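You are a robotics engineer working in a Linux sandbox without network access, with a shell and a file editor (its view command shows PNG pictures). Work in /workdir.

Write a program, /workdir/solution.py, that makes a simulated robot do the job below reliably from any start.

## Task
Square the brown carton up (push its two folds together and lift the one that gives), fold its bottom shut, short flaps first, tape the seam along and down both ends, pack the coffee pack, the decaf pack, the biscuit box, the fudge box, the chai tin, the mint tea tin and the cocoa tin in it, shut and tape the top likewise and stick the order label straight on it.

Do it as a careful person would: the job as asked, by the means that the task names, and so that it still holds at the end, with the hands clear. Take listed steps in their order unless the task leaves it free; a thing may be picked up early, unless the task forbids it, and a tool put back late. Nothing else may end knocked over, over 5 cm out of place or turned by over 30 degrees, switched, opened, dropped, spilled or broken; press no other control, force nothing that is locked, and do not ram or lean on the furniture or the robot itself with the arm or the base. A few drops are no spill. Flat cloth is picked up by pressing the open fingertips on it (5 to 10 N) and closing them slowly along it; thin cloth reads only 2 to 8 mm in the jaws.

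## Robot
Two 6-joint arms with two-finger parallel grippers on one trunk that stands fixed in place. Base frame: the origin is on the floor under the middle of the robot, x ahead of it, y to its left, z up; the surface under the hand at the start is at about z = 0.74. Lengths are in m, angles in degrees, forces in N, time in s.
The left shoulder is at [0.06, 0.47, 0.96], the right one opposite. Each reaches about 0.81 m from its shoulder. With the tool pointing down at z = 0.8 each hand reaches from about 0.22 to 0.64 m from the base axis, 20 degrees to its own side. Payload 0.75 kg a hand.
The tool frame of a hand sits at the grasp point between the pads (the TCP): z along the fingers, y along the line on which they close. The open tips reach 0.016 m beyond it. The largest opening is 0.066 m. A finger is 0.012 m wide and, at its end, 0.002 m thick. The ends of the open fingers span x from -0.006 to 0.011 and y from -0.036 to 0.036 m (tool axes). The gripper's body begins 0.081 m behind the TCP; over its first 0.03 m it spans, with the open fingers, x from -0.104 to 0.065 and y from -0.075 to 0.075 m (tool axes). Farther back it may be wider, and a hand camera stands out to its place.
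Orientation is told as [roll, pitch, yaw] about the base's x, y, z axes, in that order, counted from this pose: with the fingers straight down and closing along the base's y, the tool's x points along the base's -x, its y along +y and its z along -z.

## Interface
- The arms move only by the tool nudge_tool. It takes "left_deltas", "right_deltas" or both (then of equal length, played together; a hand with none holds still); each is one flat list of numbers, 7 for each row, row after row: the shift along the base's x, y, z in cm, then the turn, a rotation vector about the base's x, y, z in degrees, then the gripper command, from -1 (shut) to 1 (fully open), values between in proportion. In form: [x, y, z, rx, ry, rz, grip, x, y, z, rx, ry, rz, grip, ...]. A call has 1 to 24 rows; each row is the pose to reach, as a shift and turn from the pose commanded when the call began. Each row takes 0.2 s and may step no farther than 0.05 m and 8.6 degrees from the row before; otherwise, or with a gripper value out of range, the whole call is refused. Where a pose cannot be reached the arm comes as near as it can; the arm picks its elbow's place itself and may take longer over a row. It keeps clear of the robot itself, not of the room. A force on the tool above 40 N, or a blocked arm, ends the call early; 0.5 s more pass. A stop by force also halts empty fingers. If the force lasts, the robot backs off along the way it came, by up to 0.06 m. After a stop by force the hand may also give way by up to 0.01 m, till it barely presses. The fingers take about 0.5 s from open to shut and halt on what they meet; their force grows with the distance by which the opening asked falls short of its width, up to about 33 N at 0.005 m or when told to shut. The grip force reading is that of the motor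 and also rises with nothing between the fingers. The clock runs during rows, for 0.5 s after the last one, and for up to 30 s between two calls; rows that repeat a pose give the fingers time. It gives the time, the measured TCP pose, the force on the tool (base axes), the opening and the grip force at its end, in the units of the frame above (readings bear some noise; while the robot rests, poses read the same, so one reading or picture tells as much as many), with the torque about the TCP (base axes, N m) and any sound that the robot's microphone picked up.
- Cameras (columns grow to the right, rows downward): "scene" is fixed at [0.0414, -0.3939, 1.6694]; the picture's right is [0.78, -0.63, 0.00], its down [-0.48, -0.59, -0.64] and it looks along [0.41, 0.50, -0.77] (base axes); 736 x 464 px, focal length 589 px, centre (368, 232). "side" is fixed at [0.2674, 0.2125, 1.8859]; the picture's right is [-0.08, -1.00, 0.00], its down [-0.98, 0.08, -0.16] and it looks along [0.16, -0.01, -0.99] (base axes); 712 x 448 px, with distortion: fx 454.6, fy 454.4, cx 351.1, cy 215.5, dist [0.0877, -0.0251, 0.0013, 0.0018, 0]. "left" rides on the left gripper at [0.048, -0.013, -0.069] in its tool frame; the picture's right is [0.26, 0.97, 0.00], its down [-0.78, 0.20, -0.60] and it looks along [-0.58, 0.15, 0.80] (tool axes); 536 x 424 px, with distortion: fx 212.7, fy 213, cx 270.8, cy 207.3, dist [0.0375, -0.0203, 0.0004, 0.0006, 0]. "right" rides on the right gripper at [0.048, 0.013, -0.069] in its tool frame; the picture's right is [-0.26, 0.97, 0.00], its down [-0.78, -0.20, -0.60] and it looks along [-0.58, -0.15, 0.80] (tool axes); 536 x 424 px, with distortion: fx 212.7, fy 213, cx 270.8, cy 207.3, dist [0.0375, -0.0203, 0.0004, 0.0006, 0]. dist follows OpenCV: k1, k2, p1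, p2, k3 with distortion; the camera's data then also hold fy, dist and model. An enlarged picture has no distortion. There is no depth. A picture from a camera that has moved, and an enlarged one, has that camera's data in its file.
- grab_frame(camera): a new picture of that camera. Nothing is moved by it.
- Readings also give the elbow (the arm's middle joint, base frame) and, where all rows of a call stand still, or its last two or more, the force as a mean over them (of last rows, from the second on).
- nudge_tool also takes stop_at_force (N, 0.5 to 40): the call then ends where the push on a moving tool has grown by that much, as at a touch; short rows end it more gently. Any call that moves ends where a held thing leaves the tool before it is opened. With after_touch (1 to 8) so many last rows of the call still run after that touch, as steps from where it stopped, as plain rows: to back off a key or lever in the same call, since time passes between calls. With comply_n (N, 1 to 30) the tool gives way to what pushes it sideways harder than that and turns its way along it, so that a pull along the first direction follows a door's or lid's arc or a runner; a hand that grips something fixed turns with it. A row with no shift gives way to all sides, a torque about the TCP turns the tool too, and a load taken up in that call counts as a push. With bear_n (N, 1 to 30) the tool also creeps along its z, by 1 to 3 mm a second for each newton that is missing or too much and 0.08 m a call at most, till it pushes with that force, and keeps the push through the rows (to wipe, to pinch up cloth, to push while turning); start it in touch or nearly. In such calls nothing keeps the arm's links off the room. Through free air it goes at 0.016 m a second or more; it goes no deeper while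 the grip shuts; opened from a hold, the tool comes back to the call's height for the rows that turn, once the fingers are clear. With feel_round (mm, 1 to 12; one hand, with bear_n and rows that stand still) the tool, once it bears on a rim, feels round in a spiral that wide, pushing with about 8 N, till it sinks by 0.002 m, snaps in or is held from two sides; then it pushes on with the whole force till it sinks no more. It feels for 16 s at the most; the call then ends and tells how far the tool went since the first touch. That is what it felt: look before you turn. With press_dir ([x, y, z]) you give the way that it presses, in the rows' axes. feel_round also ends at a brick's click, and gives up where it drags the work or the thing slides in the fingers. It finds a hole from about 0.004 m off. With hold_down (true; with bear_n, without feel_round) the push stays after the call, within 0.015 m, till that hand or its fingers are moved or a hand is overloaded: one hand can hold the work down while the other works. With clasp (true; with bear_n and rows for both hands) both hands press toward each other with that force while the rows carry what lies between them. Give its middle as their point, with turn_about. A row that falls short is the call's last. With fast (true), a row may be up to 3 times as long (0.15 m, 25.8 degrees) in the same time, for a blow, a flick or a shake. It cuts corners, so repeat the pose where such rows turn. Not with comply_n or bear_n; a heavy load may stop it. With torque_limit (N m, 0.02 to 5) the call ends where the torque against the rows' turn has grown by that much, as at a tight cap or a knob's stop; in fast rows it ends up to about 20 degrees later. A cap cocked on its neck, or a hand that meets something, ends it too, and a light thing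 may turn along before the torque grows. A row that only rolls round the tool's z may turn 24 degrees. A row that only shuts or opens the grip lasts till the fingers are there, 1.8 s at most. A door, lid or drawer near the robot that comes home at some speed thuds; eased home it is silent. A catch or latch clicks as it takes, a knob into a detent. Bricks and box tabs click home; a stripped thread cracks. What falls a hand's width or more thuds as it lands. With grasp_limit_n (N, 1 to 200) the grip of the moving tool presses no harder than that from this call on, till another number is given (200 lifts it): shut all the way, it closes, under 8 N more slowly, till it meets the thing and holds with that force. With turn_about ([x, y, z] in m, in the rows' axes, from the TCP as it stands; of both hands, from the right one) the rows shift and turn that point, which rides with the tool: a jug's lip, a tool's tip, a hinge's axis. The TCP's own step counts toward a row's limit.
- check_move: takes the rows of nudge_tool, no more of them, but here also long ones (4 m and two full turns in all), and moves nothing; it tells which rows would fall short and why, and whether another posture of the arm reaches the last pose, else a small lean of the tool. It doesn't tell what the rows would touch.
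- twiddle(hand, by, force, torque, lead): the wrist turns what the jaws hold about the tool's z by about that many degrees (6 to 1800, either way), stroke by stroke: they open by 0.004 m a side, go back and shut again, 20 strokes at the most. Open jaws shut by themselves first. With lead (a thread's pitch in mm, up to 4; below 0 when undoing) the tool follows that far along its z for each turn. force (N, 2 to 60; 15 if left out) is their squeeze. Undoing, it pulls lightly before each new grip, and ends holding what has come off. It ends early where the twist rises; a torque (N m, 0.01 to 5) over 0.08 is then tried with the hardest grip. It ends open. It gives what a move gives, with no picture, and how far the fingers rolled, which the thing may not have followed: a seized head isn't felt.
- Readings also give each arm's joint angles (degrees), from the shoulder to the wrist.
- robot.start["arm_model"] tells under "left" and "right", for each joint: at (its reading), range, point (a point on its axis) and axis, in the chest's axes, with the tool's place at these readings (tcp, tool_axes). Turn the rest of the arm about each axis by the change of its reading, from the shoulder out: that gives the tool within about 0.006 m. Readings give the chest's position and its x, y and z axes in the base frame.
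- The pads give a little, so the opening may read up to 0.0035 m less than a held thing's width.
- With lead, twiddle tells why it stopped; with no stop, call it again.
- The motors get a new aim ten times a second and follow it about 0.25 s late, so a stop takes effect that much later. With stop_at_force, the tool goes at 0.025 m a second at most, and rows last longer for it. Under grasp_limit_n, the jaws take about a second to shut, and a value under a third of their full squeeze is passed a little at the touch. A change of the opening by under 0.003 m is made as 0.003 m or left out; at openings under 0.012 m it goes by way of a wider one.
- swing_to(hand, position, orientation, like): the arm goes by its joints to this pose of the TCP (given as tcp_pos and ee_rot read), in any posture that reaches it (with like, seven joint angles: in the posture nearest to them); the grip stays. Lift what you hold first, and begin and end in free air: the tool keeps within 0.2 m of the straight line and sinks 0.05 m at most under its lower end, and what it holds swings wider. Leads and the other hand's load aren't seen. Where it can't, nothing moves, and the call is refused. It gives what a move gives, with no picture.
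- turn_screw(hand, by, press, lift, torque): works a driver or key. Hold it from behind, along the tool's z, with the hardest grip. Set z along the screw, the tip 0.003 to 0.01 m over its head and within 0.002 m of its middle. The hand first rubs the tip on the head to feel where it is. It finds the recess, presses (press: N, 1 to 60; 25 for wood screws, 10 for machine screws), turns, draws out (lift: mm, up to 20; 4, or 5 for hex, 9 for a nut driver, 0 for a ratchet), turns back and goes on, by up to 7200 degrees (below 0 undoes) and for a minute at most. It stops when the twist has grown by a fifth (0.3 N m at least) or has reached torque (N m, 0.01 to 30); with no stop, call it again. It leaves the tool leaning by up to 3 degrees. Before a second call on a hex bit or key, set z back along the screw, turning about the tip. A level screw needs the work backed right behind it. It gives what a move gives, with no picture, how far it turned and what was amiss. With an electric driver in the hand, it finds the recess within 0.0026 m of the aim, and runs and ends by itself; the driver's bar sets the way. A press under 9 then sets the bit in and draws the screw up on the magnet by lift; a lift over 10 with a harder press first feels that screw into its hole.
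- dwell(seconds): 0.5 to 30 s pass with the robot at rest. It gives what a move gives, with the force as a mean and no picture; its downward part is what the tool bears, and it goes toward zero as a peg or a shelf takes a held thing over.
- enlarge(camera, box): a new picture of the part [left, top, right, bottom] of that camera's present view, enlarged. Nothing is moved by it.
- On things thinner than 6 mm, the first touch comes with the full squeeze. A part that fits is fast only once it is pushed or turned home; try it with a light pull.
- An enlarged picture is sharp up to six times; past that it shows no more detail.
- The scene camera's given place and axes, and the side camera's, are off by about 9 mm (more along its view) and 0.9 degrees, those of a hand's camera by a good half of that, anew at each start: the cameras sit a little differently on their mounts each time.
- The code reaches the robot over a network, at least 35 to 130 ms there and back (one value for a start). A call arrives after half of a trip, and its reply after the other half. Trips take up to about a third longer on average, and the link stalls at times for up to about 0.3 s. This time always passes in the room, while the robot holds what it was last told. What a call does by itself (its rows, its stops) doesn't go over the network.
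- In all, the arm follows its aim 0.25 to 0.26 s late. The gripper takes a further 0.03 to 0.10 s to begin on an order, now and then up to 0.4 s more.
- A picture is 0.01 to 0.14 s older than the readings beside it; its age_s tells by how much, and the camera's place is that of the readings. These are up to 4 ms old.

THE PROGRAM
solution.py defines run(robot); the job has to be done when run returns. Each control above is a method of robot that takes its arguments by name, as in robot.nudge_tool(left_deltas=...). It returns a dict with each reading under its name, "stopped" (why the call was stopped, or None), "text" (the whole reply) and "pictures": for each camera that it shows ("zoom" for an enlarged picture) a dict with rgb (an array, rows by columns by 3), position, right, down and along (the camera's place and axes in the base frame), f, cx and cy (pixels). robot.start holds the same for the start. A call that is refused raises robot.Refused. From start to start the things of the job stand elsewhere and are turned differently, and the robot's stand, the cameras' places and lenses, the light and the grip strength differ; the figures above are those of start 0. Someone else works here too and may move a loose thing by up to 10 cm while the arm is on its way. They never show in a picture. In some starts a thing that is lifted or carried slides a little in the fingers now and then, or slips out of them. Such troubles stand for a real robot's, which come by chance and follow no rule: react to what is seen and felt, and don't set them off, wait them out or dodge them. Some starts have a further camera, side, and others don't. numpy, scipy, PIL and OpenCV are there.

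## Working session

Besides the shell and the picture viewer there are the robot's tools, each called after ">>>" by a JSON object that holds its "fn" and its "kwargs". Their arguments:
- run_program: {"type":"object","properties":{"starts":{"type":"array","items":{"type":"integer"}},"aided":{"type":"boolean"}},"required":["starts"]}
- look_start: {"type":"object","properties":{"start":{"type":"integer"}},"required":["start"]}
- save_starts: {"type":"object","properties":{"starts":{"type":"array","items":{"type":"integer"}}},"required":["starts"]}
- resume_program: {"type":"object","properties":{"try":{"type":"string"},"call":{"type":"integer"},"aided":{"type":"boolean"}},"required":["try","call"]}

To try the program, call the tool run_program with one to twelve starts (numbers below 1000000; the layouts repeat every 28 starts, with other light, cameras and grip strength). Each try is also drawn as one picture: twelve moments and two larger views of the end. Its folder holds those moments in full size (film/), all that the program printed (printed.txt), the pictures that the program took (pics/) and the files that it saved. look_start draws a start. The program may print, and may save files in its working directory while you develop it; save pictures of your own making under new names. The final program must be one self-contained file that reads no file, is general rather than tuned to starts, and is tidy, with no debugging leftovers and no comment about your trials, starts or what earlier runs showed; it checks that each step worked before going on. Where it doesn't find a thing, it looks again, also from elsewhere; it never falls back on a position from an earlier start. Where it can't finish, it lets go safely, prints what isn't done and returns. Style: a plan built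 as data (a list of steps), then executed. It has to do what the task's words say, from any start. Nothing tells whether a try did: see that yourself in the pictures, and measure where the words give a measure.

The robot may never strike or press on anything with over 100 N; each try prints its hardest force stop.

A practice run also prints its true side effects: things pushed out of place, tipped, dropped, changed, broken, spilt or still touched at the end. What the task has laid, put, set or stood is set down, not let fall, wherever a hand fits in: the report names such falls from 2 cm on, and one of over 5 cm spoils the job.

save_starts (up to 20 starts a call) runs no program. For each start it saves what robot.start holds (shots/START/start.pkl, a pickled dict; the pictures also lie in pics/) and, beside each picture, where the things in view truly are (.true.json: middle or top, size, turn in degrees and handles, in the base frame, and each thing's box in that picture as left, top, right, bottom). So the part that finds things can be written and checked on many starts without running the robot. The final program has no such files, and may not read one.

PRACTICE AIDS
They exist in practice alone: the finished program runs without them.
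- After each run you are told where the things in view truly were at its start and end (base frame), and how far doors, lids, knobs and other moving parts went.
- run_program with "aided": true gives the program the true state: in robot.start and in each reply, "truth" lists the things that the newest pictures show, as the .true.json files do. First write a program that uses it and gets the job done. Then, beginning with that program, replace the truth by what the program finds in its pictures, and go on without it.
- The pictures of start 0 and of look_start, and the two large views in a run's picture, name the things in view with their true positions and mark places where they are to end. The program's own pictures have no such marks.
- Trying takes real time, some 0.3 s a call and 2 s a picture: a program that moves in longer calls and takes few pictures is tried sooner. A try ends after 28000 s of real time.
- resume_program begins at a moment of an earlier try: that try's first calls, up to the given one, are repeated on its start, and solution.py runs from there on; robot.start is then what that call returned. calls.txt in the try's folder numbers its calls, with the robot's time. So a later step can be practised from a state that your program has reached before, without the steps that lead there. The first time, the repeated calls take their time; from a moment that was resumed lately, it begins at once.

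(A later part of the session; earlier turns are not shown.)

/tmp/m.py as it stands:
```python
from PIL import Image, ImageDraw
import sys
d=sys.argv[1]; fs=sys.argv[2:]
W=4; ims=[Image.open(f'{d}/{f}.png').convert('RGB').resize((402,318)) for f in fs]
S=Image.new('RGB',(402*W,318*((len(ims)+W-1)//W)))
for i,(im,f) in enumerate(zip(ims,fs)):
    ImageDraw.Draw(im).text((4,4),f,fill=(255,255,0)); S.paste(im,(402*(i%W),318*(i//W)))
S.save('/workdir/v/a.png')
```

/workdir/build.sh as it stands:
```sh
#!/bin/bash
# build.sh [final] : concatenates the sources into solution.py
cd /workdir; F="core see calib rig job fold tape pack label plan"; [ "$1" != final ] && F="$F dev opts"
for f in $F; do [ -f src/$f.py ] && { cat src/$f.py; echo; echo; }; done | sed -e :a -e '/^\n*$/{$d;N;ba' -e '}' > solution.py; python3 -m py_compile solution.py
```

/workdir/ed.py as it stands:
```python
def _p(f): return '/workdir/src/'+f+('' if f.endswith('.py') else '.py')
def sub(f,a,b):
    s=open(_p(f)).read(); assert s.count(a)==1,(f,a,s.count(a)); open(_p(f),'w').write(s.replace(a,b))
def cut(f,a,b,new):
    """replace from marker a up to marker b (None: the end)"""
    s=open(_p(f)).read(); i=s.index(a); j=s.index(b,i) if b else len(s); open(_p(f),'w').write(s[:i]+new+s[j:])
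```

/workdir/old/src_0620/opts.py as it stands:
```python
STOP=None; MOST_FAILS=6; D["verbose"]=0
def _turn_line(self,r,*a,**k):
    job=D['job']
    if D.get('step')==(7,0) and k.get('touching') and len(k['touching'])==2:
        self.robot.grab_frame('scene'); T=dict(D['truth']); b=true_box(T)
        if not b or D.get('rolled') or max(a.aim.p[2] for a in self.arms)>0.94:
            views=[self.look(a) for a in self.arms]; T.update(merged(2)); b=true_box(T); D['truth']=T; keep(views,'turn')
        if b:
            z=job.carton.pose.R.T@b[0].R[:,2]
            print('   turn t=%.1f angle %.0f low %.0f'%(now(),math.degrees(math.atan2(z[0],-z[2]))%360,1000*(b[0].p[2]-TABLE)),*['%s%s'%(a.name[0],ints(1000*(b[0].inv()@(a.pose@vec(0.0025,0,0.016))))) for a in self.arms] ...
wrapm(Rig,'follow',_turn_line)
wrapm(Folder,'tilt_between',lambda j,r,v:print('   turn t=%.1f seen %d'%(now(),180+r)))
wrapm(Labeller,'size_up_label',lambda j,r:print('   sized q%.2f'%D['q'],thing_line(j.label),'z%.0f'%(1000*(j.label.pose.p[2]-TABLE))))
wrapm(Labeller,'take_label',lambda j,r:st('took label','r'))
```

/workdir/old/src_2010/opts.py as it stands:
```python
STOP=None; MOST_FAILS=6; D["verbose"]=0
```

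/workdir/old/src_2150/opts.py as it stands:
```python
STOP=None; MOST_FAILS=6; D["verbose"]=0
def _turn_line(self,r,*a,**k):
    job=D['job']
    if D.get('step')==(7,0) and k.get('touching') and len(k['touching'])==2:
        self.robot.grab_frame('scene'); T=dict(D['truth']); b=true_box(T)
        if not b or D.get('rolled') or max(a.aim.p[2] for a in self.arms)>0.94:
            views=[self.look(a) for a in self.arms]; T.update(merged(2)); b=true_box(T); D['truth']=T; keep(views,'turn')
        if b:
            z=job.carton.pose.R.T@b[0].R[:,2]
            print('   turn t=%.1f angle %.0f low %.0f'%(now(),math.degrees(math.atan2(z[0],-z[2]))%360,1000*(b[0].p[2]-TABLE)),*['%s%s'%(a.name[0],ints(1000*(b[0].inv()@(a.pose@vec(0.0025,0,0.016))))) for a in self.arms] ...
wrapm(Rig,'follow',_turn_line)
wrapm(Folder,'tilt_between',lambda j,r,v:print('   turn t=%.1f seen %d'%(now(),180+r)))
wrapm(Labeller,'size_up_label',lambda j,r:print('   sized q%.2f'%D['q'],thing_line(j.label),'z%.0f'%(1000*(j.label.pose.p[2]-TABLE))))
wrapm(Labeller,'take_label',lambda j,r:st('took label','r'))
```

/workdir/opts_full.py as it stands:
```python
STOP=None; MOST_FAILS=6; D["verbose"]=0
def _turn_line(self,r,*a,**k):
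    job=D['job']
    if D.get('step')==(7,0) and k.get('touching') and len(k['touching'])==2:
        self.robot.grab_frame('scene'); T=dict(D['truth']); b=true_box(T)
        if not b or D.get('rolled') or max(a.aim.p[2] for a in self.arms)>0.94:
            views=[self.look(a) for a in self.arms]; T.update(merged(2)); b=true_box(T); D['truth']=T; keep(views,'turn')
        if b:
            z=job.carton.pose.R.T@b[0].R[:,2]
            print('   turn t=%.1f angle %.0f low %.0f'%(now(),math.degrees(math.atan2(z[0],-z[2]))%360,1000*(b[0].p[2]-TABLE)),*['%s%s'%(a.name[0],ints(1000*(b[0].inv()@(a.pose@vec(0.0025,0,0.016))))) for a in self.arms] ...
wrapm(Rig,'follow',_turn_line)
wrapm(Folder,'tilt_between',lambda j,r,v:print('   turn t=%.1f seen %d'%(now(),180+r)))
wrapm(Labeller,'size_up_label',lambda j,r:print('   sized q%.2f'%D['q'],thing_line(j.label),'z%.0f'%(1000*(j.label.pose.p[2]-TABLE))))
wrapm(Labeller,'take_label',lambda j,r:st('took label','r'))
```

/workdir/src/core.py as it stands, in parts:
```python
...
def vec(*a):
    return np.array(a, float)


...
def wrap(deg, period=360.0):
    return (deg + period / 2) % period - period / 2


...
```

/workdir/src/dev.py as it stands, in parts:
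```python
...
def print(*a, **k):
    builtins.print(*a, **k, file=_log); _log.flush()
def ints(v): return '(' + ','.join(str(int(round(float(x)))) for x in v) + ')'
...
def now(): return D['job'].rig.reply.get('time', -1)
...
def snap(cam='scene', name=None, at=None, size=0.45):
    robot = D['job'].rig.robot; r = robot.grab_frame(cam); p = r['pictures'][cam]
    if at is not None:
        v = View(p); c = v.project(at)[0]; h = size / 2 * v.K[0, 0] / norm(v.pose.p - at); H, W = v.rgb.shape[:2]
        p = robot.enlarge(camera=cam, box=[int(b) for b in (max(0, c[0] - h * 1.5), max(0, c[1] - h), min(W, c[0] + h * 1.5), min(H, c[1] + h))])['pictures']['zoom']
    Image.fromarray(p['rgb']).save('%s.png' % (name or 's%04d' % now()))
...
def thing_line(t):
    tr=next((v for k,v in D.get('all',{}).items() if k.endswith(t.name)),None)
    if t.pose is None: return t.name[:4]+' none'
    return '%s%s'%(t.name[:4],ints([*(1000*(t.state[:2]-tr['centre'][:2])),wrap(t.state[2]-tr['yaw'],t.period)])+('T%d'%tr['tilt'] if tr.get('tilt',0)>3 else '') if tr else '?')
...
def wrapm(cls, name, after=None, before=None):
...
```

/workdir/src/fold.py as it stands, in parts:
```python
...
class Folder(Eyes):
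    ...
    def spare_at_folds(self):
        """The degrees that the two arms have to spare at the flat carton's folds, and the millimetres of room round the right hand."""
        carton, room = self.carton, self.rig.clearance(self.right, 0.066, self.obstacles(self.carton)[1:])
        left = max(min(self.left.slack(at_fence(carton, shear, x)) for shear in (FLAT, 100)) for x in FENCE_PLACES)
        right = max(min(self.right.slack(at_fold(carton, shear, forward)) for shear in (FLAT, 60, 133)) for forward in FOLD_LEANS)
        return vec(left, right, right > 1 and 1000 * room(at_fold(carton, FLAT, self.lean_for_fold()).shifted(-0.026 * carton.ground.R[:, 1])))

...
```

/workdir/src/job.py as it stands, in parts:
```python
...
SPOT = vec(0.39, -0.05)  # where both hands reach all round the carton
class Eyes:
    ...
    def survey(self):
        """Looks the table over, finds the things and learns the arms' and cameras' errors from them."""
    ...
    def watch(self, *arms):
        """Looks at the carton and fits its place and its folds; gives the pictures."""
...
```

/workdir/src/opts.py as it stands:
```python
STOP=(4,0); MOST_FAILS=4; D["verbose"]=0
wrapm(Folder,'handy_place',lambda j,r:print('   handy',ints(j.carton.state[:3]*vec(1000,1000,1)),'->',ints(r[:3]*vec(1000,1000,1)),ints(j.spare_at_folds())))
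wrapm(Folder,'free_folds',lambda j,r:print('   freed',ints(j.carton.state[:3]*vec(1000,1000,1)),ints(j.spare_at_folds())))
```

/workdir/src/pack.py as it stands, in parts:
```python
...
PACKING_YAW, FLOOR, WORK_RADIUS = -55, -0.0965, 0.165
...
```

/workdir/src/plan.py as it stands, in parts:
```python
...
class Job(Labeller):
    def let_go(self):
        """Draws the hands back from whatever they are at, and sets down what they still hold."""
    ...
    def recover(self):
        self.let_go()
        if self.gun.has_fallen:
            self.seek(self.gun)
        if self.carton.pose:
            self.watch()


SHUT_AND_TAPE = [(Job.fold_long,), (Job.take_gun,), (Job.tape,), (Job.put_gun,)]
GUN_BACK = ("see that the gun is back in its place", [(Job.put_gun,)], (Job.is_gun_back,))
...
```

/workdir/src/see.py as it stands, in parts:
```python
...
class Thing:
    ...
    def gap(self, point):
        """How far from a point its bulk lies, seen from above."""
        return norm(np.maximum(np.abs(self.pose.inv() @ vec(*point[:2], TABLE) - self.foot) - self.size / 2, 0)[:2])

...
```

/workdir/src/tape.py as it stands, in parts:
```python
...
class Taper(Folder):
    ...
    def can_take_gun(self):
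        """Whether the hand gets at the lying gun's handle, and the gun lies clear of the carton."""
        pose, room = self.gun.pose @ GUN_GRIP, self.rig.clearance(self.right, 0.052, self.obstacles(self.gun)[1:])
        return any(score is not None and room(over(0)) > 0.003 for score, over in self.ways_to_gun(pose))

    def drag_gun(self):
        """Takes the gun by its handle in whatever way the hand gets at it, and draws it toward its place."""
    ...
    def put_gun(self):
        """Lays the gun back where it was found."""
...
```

```bash
cd /workdir && cp opts_full.py src/opts.py && cat >> src/opts.py <<'E'
wrapm(Folder,'handy_place',lambda j,r:print('   handy',ints(j.carton.state[:3]*vec(1000,1000,1)),'->',ints(r[:3]*vec(1000,1000,1)),ints(j.spare_at_folds())))
wrapm(Taper,'drag_gun',lambda j,r:print('   dragged t=%.0f'%now(),ints(j.gun.state*vec(1000,1000,1)),thing_line(j.gun)),lambda j:print('   drag from',ints(j.gun.state*vec(1000,1000,1))))
E
cp src/opts.py opts_full.py && cat >> src/opts.py <<'E'
def experiment(job):
    job.survey(); home=job.gun_home; k=int(job.rig.robot.start['pictures']['scene']['rgb'].sum())%2
    for odd in [[(0.56,-0.48,115),(0.5,-0.5,-165),(0.33,-0.42,-30)],[(0.56,-0.5,150),(0.5,-0.5,-130),(0.34,-0.4,25)]][k]:
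        print('ODD',odd)
        try:
            job.gun_home=vec(*odd)
            for _ in range(2):
                if np.any(np.abs(wrap(job.gun.state-job.gun_home))>(0.04,0.04,20)): job.drag_gun()
            job.gun_home=home; job.gun.has_fallen=True; snap('scene')
            print('  can take',job.can_take_gun()); job.put_gun(); print('  back',ints(job.gun.state*vec(1000,1000,1)),thing_line(job.gun))
        except Failed as e:
            print('FAILED',e); snap('scene'); job.gun_home=home; job.let_go()
E
./build.sh
```

```text
(no output)
```

>>> {"fn": "run_program", "kwargs": {"starts": [0,10,22], "aided": true}}

```text
start 0: the program ran to its end; ended at 254 s after 145 calls; force stops 0; side effects: none; picture: runs/205_start0/film.png
truly, at the start (base frame, m): brown carton middle [0.45, 0.115, 0.742], turned -90.0 degrees; coffee pack middle [0.34, 0.4, 0.757], turned 113.0 degrees; brown carton inside top [0.405, 0.115, 0.828], turned -90.0 degrees; decaf pack middle [0.501, 0.296, 0.757], turned -92.0 degrees; biscuit box middle [0.618, 0.315, 0.755], turned -50.0 degrees; fudge box middle [0.638, 0.139, 0.754], turned 56.0 degrees; chai tin middle [0.518, 0.513, 0.758], turned -165.0 degrees; mint tea tin middle [0.341, 0.506, 0.758], turned -32.0 degrees; cocoa tin middle [0.457, 0.405, 0.758], turned -176.0 degrees; order label middle [0.695, -0.27, 0.815], turned -90.0 degrees; brown carton back bottom flap middle [0.356, -0.055, 0.752], turned to 0.0 degrees (shut 90.0, open 0.0); brown carton front bottom flap middle [0.356, 0.115, 0.742], turned to 0.0 degrees (shut 90.0, open 0.0); brown carton left bottom flap middle [0.36, 0.15, 0.749], turned to 0.0 degrees (shut 90.0, open 0.0); brown carton back wall middle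 [0.45, -0.055, 0.752], turned to 178.0 degrees (shut 90.0, open 0.0); brown carton left wall middle [0.45, 0.15, 0.749], turned to 2.0 degrees (shut 90.0, open 0.0); brown carton right wall middle [0.45, -0.09, 0.745], turned to 2.0 degrees (shut 90.0, open 0.0)
truly, at the end (base frame, m): brown carton middle [0.45, 0.115, 0.742], turned -90.0 degrees; coffee pack middle [0.34, 0.4, 0.757], turned 113.0 degrees; brown carton inside top [0.405, 0.115, 0.828], turned -90.0 degrees; decaf pack middle [0.501, 0.296, 0.757], turned -92.0 degrees; biscuit box middle [0.618, 0.315, 0.755], turned -50.0 degrees; fudge box middle [0.638, 0.139, 0.754], turned 56.0 degrees; chai tin middle [0.518, 0.513, 0.758], turned -165.0 degrees; mint tea tin middle [0.341, 0.506, 0.758], turned -32.0 degrees; cocoa tin middle [0.457, 0.405, 0.758], turned -176.0 degrees; order label middle [0.695, -0.27, 0.815], turned -90.0 degrees; red tape gun middle [0.459, -0.327, 0.769], turned 10.0 degrees; brown carton right wall middle [0.45, -0.09, 0.745], turned to 2.0 degrees (shut 90.0, open 0.0); brown carton right bottom flap middle [0.36, -0.09, 0.745], turned to -0.0 degrees (shut 90.0, open 0.0); brown carton right top flap middle [0.54, -0.09, 0.745], turned to -0.0 degrees (shut 90.0, open 0.0); brown carton back wall middle [0.45, -0.055, 0.752], turned to 178.0 degrees (shut 90.0, open 0.0); brown carton back bottom flap middle [0.356, -0.055, 0.752], turned to 0.0 degrees (shut 90.0, open 0.0)
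truly, parts that move: brown carton back bottom flap turns from 90 (shut) to 0 (open) degrees: 0 at the start, 0 to 0 on the way, 0 at the end; brown carton front bottom flap turns from 90 (shut) to 0 (open) degrees: 0 at the start, 0 to 0 on the way, 0 at the end; brown carton left bottom flap turns from 90 (shut) to 0 (open) degrees: 0 at the start, 0 to 0 on the way, 0 at the end; brown carton back wall turns from 90 (shut) to 0 (open) degrees: 178 at the start, 178 to 178 on the way, 178 at the end; brown carton left wall turns from 90 (shut) to 0 (open) degrees: 2 at the start, 2 to 2 on the way, 2 at the end; brown carton right wall turns from 90 (shut) to 0 (open) degrees: 2 at the start, 2 to 2 on the way, 2 at the end; brown carton back top flap turns from 90 (shut) to 0 (open) degrees: 0 at the start, 0 to 0 on the way, 0 at the end; brown carton front top flap turns from 90 (shut) to 0 (open) degrees: 0 at the start, 0 to 0 on the way, 0 at the end

start 10: the program ran to its end; ended at 217 s after 125 calls; force stops 0; side effects: none; picture: runs/205_start10/film.png
truly, at the start (base frame, m): brown carton middle [0.45, 0.115, 0.742], turned -90.0 degrees; coffee pack middle [0.318, 0.311, 0.757], turned 126.0 degrees; brown carton inside top [0.405, 0.115, 0.828], turned -90.0 degrees; decaf pack middle [0.425, 0.33, 0.757], turned -92.0 degrees; biscuit box middle [0.677, 0.221, 0.755], turned -89.0 degrees; fudge box middle [0.663, 0.393, 0.754], turned -169.0 degrees; chai tin middle [0.341, 0.417, 0.758], turned -91.0 degrees; mint tea tin middle [0.512, 0.537, 0.758], turned -115.0 degrees; cocoa tin middle [0.43, 0.463, 0.758], turned -116.0 degrees; order label middle [0.695, -0.27, 0.815], turned -90.0 degrees; brown carton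 back bottom flap middle [0.356, -0.055, 0.752], turned to 0.0 degrees (shut 90.0, open 0.0); brown carton front bottom flap middle [0.356, 0.115, 0.742], turned to 0.0 degrees (shut 90.0, open 0.0); brown carton left bottom flap middle [0.36, 0.15, 0.749], turned to 0.0 degrees (shut 90.0, open 0.0); brown carton back wall middle [0.45, -0.055, 0.752], turned to 178.0 degrees (shut 90.0, open 0.0); brown carton left wall middle [0.45, 0.15, 0.749], turned to 2.0 degrees (shut 90.0, open 0.0); brown carton back top flap middle [0.544, -0.055, 0.752], turned to 0.0 degrees (shut 90.0, open 0.0)
truly, at the end (base frame, m): brown carton middle [0.45, 0.115, 0.742], turned -90.0 degrees; coffee pack middle [0.318, 0.311, 0.757], turned 126.0 degrees; brown carton inside top [0.405, 0.115, 0.828], turned -90.0 degrees; decaf pack middle [0.425, 0.33, 0.757], turned -92.0 degrees; biscuit box middle [0.677, 0.221, 0.755], turned -89.0 degrees; fudge box middle [0.663, 0.393, 0.754], turned -169.0 degrees; chai tin middle [0.341, 0.417, 0.758], turned -91.0 degrees; mint tea tin middle [0.512, 0.537, 0.758], turned -115.0 degrees; cocoa tin middle [0.43, 0.463, 0.758], turned -116.0 degrees; order label middle [0.695, -0.27, 0.815], turned -90.0 degrees; red tape gun middle [0.348, -0.404, 0.769], turned 25.0 degrees; brown carton right bottom flap middle [0.36, -0.09, 0.745], turned to -0.0 degrees (shut 90.0, open 0.0); brown carton back bottom flap middle [0.356, -0.055, 0.752], turned to 0.0 degrees (shut 90.0, open 0.0); brown carton left bottom flap middle [0.36, 0.15, 0.749], turned to 0.0 degrees (shut 90.0, open 0.0); brown carton back wall middle [0.45, -0.055, 0.752], turned to 178.0 degrees (shut 90.0, open 0.0); brown carton left wall middle [0.45, 0.15, 0.749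], turned to 2.0 degrees (shut 90.0, open 0.0)
truly, parts that move: brown carton back bottom flap turns from 90 (shut) to 0 (open) degrees: 0 at the start, 0 to 0 on the way, 0 at the end; brown carton front bottom flap turns from 90 (shut) to 0 (open) degrees: 0 at the start, 0 to 0 on the way, 0 at the end; brown carton left bottom flap turns from 90 (shut) to 0 (open) degrees: 0 at the start, 0 to 0 on the way, 0 at the end; brown carton back wall turns from 90 (shut) to 0 (open) degrees: 178 at the start, 178 to 178 on the way, 178 at the end; brown carton left wall turns from 90 (shut) to 0 (open) degrees: 2 at the start, 2 to 2 on the way, 2 at the end; brown carton back top flap turns from 90 (shut) to 0 (open) degrees: 0 at the start, 0 to 0 on the way, 0 at the end; brown carton front top flap turns from 90 (shut) to 0 (open) degrees: 0 at the start, 0 to 0 on the way, 0 at the end; brown carton left top flap turns from 90 (shut) to 0 (open) degrees: 0 at the start, 0 to 0 on the way, 0 at the end

start 22: the program ran to its end; ended at 250 s after 137 calls; force stops 0; side effects: none; picture: runs/205_start22/film.png
truly, at the start (base frame, m): brown carton middle [0.45, 0.115, 0.742], turned -90.0 degrees; coffee pack middle [0.355, 0.294, 0.757], turned -3.0 degrees; brown carton inside top [0.405, 0.115, 0.828], turned -90.0 degrees; decaf pack middle [0.472, 0.312, 0.757], turned -124.0 degrees; biscuit box middle [0.656, 0.131, 0.755], turned 66.0 degrees; fudge box middle [0.651, 0.244, 0.754], turned 31.0 degrees; chai tin middle [0.303, 0.447, 0.758], turned 174.0 degrees; mint tea tin middle [0.376, 0.539, 0.758], turned 11.0 degrees; cocoa tin middle [0.655, 0.448, 0.758], turned -58.0 degrees; order label middle [0.695,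 -0.27, 0.815], turned -90.0 degrees; brown carton back bottom flap middle [0.356, -0.055, 0.752], turned to 0.0 degrees (shut 90.0, open 0.0); brown carton back wall middle [0.45, -0.055, 0.752], turned to 178.0 degrees (shut 90.0, open 0.0); brown carton left bottom flap middle [0.36, 0.15, 0.749], turned to 0.0 degrees (shut 90.0, open 0.0); brown carton left wall middle [0.45, 0.15, 0.749], turned to 2.0 degrees (shut 90.0, open 0.0); brown carton front bottom flap middle [0.356, 0.115, 0.742], turned to 0.0 degrees (shut 90.0, open 0.0); brown carton back top flap middle [0.544, -0.055, 0.752], turned to 0.0 degrees (shut 90.0, open 0.0)
truly, at the end (base frame, m): brown carton middle [0.45, 0.115, 0.742], turned -90.0 degrees; coffee pack middle [0.355, 0.294, 0.757], turned -3.0 degrees; brown carton inside top [0.405, 0.115, 0.828], turned -90.0 degrees; decaf pack middle [0.472, 0.312, 0.757], turned -124.0 degrees; biscuit box middle [0.656, 0.131, 0.755], turned 66.0 degrees; fudge box middle [0.651, 0.244, 0.754], turned 31.0 degrees; chai tin middle [0.303, 0.447, 0.758], turned 174.0 degrees; mint tea tin middle [0.376, 0.539, 0.758], turned 11.0 degrees; cocoa tin middle [0.655, 0.448, 0.758], turned -58.0 degrees; order label middle [0.695, -0.27, 0.815], turned -90.0 degrees; red tape gun middle [0.46, -0.325, 0.769], turned 11.0 degrees; brown carton right wall middle [0.45, -0.09, 0.745], turned to 2.0 degrees (shut 90.0, open 0.0); brown carton right bottom flap middle [0.36, -0.09, 0.745], turned to -0.0 degrees (shut 90.0, open 0.0); brown carton right top flap middle [0.54, -0.09, 0.745], turned to -0.0 degrees (shut 90.0, open 0.0); brown carton back wall middle [0.45, -0.055, 0.752], turned to 178.0 degrees (shut 90.0, open 0.0); brown carton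 back bottom flap middle [0.356, -0.055, 0.752], turned to 0.0 degrees (shut 90.0, open 0.0)
truly, parts that move: brown carton back bottom flap turns from 90 (shut) to 0 (open) degrees: 0 at the start, 0 to 0 on the way, 0 at the end; brown carton back wall turns from 90 (shut) to 0 (open) degrees: 178 at the start, 178 to 178 on the way, 178 at the end; brown carton left bottom flap turns from 90 (shut) to 0 (open) degrees: 0 at the start, 0 to 0 on the way, 0 at the end; brown carton left wall turns from 90 (shut) to 0 (open) degrees: 2 at the start, 2 to 2 on the way, 2 at the end; brown carton front bottom flap turns from 90 (shut) to 0 (open) degrees: 0 at the start, 0 to 0 on the way, 0 at the end; brown carton back top flap turns from 90 (shut) to 0 (open) degrees: 0 at the start, 0 to 0 on the way, 0 at the end; brown carton front top flap turns from 90 (shut) to 0 (open) degrees: 0 at the start, 0 to 0 on the way, 0 at the end; brown carton left top flap turns from 90 (shut) to 0 (open) degrees: 0 at the start, 0 to 0 on the way, 0 at the end
```

```bash
cd /workdir; for d in $(ls -d runs/* | sort -V | tail -3); do echo "== $d"; grep -vE 'confirm True|set down|check t=' $d/log.txt | cut -c1-170 | tail -n +5; done
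```

```text
== runs/205_start0
   drag from (458,-326,10)
   pick_out True q0.93 tape(-8,-1,1)
   dragged t=79 (559,-503,151) tape(-8,-1,1)
  can take False
   drag from (559,-503,151)
   pick_out True q0.93 tape(-7,1,1)
   dragged t=101 (452,-329,54) tape(-7,1,1)
  back (455,-325,11) tape(-6,1,1)
ODD (0.5, -0.5, -130)
   drag from (455,-325,11)
   pick_out True q0.94 tape(-6,-2,1)
   dragged t=161 (498,-496,-129) tape(-6,-2,1)
  can take True
  back (456,-326,11) tape(-6,0,1)
ODD (0.34, -0.4, 25)
   drag from (456,-326,11)
   pick_out True q0.91 tape(-6,0,0)
   dragged t=212 (341,-395,26) tape(-6,0,0)
  can take False
   drag from (341,-395,26)
   pick_out True q0.94 tape(-6,0,0)
   dragged t=231 (456,-326,11) tape(-6,0,0)
  back (454,-326,11) tape(-5,1,1)
== runs/205_start10
   drag from (458,-333,10)
   pick_out True q0.93 tape(-9,-8,0)
   dragged t=74 (560,-496,150) tape(-9,-8,0)
  can take False
   drag from (560,-496,150)
   pick_out True q0.89 tape(-7,-6,0)
   dragged t=95 (451,-338,52) tape(-7,-6,0)
  back (458,-333,10) tape(-6,-5,1)
ODD (0.5, -0.5, -130)
   drag from (458,-333,10)
   pick_out True q0.94 tape(-9,-9,1)
   dragged t=154 (497,-503,-130) tape(-9,-9,1)
  can take True
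  back (455,-334,10) tape(-6,-5,0)
ODD (0.34, -0.4, 25)
   drag from (455,-334,10)
   pick_out True q0.84 tape(-6,-6,1)
   dragged t=203 (341,-400,25) tape(-6,-6,1)
  can take False
   drag from (341,-400,25)
  >> t=211.1 stopped in row 7 (right hand): the held thing left the tool; the commanded pose is now the measured one
FAILED stopped in row 7 (right hand): the held thing left the tool; the commanded pose is now the measured one
== runs/205_start22
   drag from (458,-328,10)
   pick_out True q0.93 tape(-10,-5,0)
   dragged t=77 (561,-491,152) tape(-10,-5,0)
  can take False
   drag from (561,-491,152)
   pick_out True q0.88 tape(-7,-2,0)
   dragged t=98 (453,-329,54) tape(-7,-2,0)
  back (456,-327,10) tape(-4,-1,0)
ODD (0.5, -0.5, -130)
   drag from (456,-327,10)
   pick_out True q0.94 tape(-8,-5,-1)
   dragged t=160 (501,-494,-130) tape(-8,-5,-1)
  can take True
  back (456,-327,11) tape(-4,-1,0)
ODD (0.34, -0.4, 25)
   drag from (456,-327,11)
   pick_out True q0.87 tape(-8,-1,0)
   dragged t=209 (339,-399,27) tape(-8,-1,0)
  can take False
   drag from (339,-399,27)
   pick_out True q0.92 tape(-6,-2,0)
   dragged t=227 (455,-329,11) tape(-6,-2,0)
  back (456,-326,10) tape(-4,-1,-1)
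```

```bash
cd /workdir && cat > /tmp/e.py <<'E'
from ed import *
sub('plan','''        if self.carton.pose:
            self.watch()
''','''        if self.carton.pose:
            self.watch()
        if self.gun.has_fallen and self.gun.gap(SPOT) < WORK_RADIUS:
            self.put_gun()
''')
E
./py /tmp/e.py; cp opts_full.py src/opts.py; ./build.sh; awk '$2>880' runs/202_start68/calls.txt | awk '{printf "%s:%d%s ",$1,$2,($4=="grab_frame"?"g":"")}'; echo; ls runs/202_start68/pics | grep png | tail -75 | tr '\n' ' '
```

```text
562:880 563:881 564:881 565:881g 566:883 567:885 568:887 569:888 570:889 571:892 572:892g 573:892g 574:894 575:894g 576:894g 577:898 578:899 579:900 580:900g 581:900g 582:902 583:905 584:906 585:910 586:914 587:916 588:920 589:921g 590:924 591:924g 592:929 593:933 594:933g 595:934 596:934g 597:936 598:937 599:938 600:940 601:940g 602:945 603:950 604:951 605:951g 606:953 607:954 608:954g 609:955 610:955g 611:957 612:957g 613:958 614:958g 615:959 616:960 617:961 618:962 619:963 620:965 621:965g 622:966 623:967 624:968 625:969 626:970 627:971 628:972 629:976 630:978 631:979 632:981 633:982 634:984 635:985 636:987 637:988 638:988g 639:990 640:990 641:991 642:992 643:993 644:994 645:995 646:996 647:998 648:999 649:1000 650:1002 651:1004 652:1007 653:1012 654:1016 655:1021 656:1021g 657:1023 658:1023 659:1025 660:1026 661:1027 662:1027g 663:1032 664:1032g 665:1032g 666:1035 667:1035g 668:1035g 669:1039 670:1039g 671:1044 672:1044g 673:1046 674:1047 675:1049 676:1050 677:1053 678:1054g 679:1054g 680:1057 681:1057g 682:1057g 683:1060 684:1060g 685:1060g 686:1063 687:1063g 688:1063g 689:1067 690:1067g 691:1073 692:1073g 693:1077 694:1078 695:1078g 696:1078g 697:1079 698:1082 699:1085 700:1089 701:1091 702:1096 703:1096g 704:1099 705:1099g 706:1104 707:1108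 708:1109 709:1109g 710:1110 711:1110g 712:1111 713:1112 714:1114 715:1115 716:1116g 717:1121 718:1126 719:1127 720:1127g 721:1128 722:1129 723:1129g 724:1131 725:1131g 726:1132 727:1132g 728:1133 729:1133g 730:1134 731:1135 732:1136 733:1137 734:1138 735:1140 736:1140g 737:1141 738:1142 739:1143 740:1144 741:1146 742:1147 743:1150 744:1152 745:1153 746:1155 747:1156 748:1158 749:1159 750:1161 751:1162 752:1163g 753:1164 754:1165 755:1166 756:1167 757:1167 758:1169 759:1170 760:1171 761:1172 762:1174 763:1176 764:1178 765:1183 766:1188 767:1192 768:1197 769:1197g 770:1198 771:1199 772:1201 773:1202 774:1202g 775:1206 776:1207g 777:1207g 778:1209 779:1210g 780:1210g 781:1213 782:1213g 783:1218 784:1219g 785:1220 786:1223 787:1224 788:1225 789:1225g 790:1225g 791:1227 792:1228 793:1229 794:1229 795:1231 796:1232 797:1233 798:1237 799:1237g 800:1241 801:1241g 802:1242 803:1243 804:1244 805:1244 806:1247 807:1250 808:1251 809:1251 810:1253 811:1254 812:1256 813:1258 814:1262 815:1263 816:1266 817:1267 818:1270 819:1270g 820:1270g 
578_right.png 590_left.png 591_right.png 593_left.png 594_right.png 597_right.png 605_left.png 606_right.png 608_left.png 609_right.png 613_right.png 620_left.png 621_right.png 623_left.png 624_right.png 628_left.png 629_right.png 638_right.png 640_right.png 643_right.png 645_right.png 650_right.png 654_right.png 657_right.png 659_right.png 661_right.png 663_right.png 671_right.png 688_right.png 707_right.png 713_right.png 715_left.png 716_right.png 718_left.png 719_right.png 721_right.png 723_right.png 729_left.png 730_right.png 732_left.png 733_right.png 735_left.png 736_right.png 738_left.png 739_right.png 741_right.png 744_right.png 747_left.png 748_right.png 755_right.png 757_right.png 761_right.png 763_right.png 768_right.png 772_right.png 776_right.png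 778_right.png 780_right.png 782_right.png 789_right.png 805_right.png 823_right.png 828_right.png 830_left.png 831_right.png 833_left.png 834_right.png 836_right.png 838_right.png 843_right.png 844_right.png 853_right.png 855_left.png 874_left.png 875_right.png 
```

View /workdir/runs/202_start68/film.png

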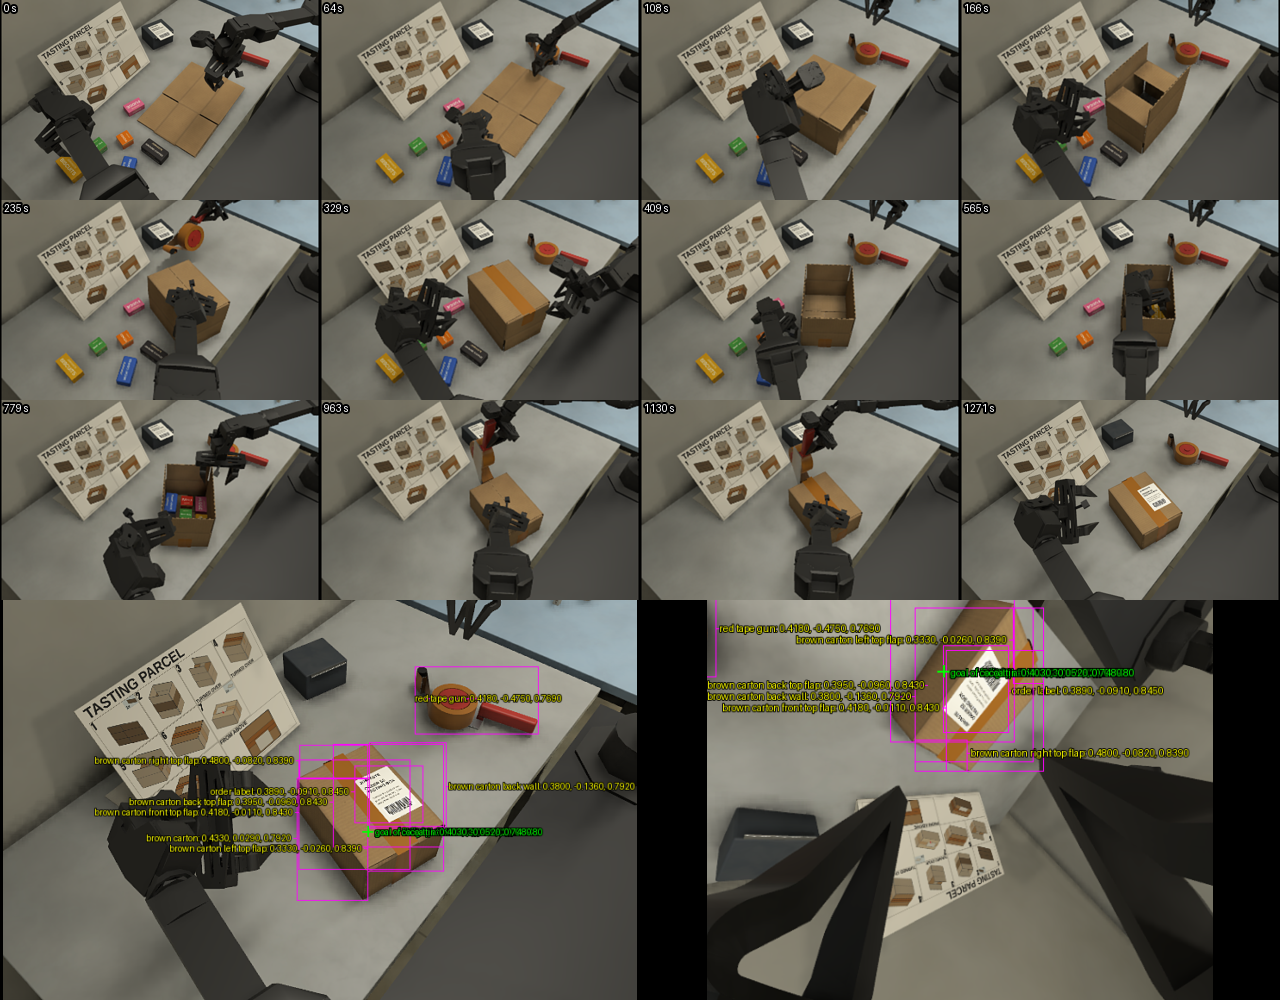

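```bash
cd /workdir && python3 /tmp/m.py runs/202_start68/pics 688_right 707_right 719_right 718_left 721_right 723_right 836_right 838_right
```

```text
(no output)
```

View /workdir/v/a.png

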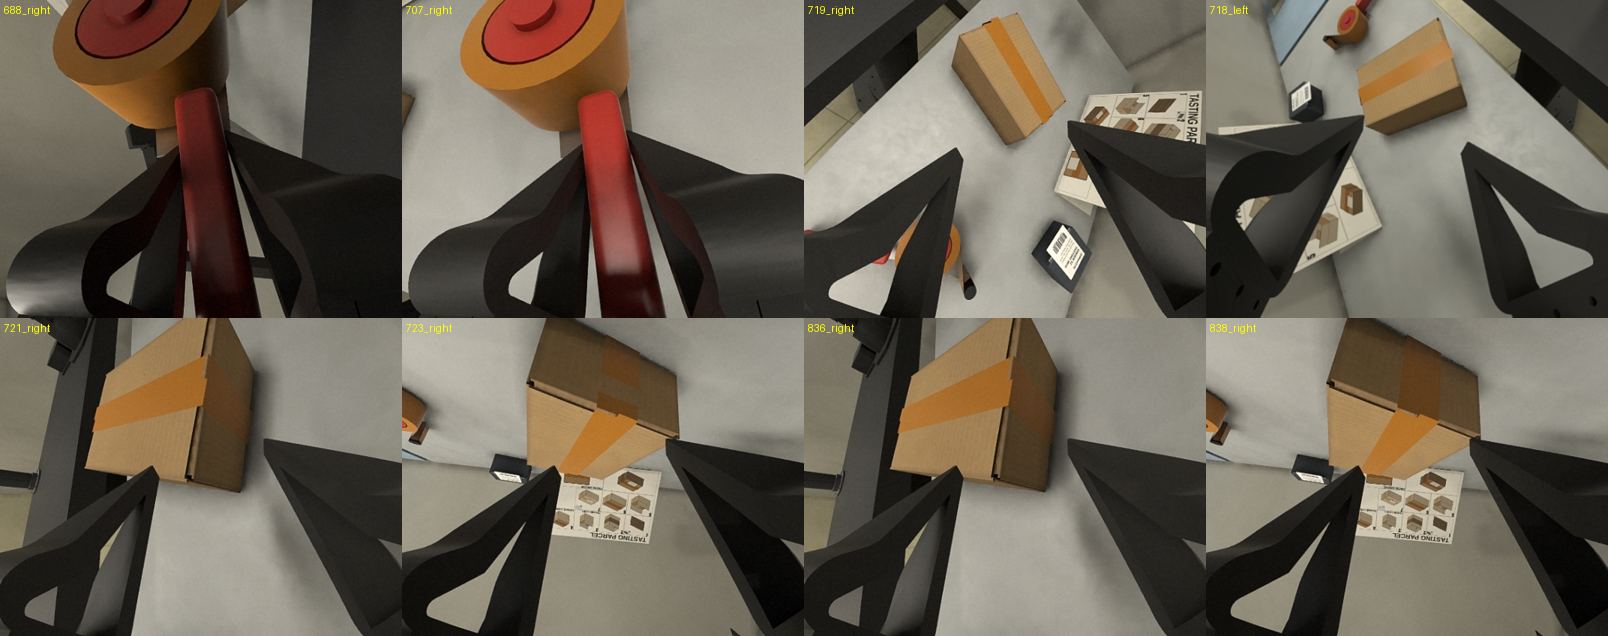

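```bash
cd /workdir; ls; cat build.sh; cat src/opts.py; wc -l src/*.py solution.py; cat brief.sh
```

```text
__pycache__
brief.sh
build.sh
cal
calib1.py
dry.py
ed.py
extra.py
guns.pkl
lay.pkl
lay.py
lg.sh
logs.sh
mont.py
off.py
old
opts_full.py
peek.py
pics
py
runs
shots
show.sh
solution.py
src
start0
states
t1.py
t10.py
t11.py
t12.py
t13.py
t14.py
t15.py
t16.py
t17.py
t18.py
t19.py
t2.py
t20.py
t21.py
t22.py
t23.py
t24.py
t25.py
t26.py
t27.py
t28.py
t3.py
t30.py
t31.py
t4.py
t5.py
t6.py
t7.py
t8.py
t9.py
tools.py
truecal.pkl
u1.py
u10.py
u11.py
u12.py
u13.py
u14.py
u15.py
u16.py
u17.py
u18.py
u2.py
u3.py
u4.py
u5.py
u6.py
u7.py
u8.py
u9.py
uv.py
v
#!/bin/bash
# build.sh [final] : concatenates the sources into solution.py
cd /workdir; F="core see calib rig job fold tape pack label plan"; [ "$1" != final ] && F="$F dev opts"
for f in $F; do [ -f src/$f.py ] && { cat src/$f.py; echo; echo; }; done | sed -e :a -e '/^\n*$/{$d;N;ba' -e '}' > solution.py; python3 -m py_compile solution.py
STOP=None; MOST_FAILS=6; D["verbose"]=0
def _turn_line(self,r,*a,**k):
    job=D['job']
    if D.get('step')==(7,0) and k.get('touching') and len(k['touching'])==2:
        self.robot.grab_frame('scene'); T=dict(D['truth']); b=true_box(T)
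        if not b or D.get('rolled') or max(a.aim.p[2] for a in self.arms)>0.94:
            views=[self.look(a) for a in self.arms]; T.update(merged(2)); b=true_box(T); D['truth']=T; keep(views,'turn')
        if b:
            z=job.carton.pose.R.T@b[0].R[:,2]
            print('   turn t=%.1f angle %.0f low %.0f'%(now(),math.degrees(math.atan2(z[0],-z[2]))%360,1000*(b[0].p[2]-TABLE)),*['%s%s'%(a.name[0],ints(1000*(b[0].inv()@(a.pose@vec(0.0025,0,0.016))))) for a in self.arms])
wrapm(Rig,'follow',_turn_line)
wrapm(Folder,'tilt_between',lambda j,r,v:print('   turn t=%.1f seen %d'%(now(),180+r)))
wrapm(Labeller,'size_up_label',lambda j,r:print('   sized q%.2f'%D['q'],thing_line(j.label),'z%.0f'%(1000*(j.label.pose.p[2]-TABLE))))
wrapm(Labeller,'take_label',lambda j,r:st('took label','r'))
wrapm(Folder,'handy_place',lambda j,r:print('   handy',ints(j.carton.state[:3]*vec(1000,1000,1)),'->',ints(r[:3]*vec(1000,1000,1)),ints(j.spare_at_folds())))
wrapm(Taper,'drag_gun',lambda j,r:print('   dragged t=%.0f'%now(),ints(j.gun.state*vec(1000,1000,1)),thing_line(j.gun)),lambda j:print('   drag from',ints(j.gun.state*vec(1000,1000,1))))
    85 src/calib.py
   254 src/core.py
   212 src/dev.py
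   380 src/fold.py
   226 src/job.py
   103 src/label.py
    16 src/opts.py
   255 src/pack.py
    91 src/plan.py
   232 src/rig.py
   468 src/see.py
   240 src/tape.py
  2584 solution.py
  5146 total
#!/bin/bash
# brief.sh n : condensed logs
[ ${1:-1} -gt 12 ] && { echo "n is a COUNT of last runs"; exit; }
cd /workdir; date; ./logs.sh ${1:-1} 'confirm True|pick_out True|check t=|set down|lifted|watch t=|STEP \d+\.\d (watch|shift|survey|make_room)|STEP (7|8|9|1[0-3])\.2 pack|taped share (1|0.9)|inside True|tape\(' | python3 -c "
import sys,re
out='';
for l in sys.stdin:
    l=l.rstrip(); m=re.match(r'STEP (\d+\.\d) (\w+).* t=(\d+).* call (\d+)',l)
    if m and m[2]!='check': out+=' %s:%s@%s#%s'%(m[1],m[2][:6],m[3],m[4]); continue
    if out: print(out); out=''
    print(l[:230])
print(out)"
```

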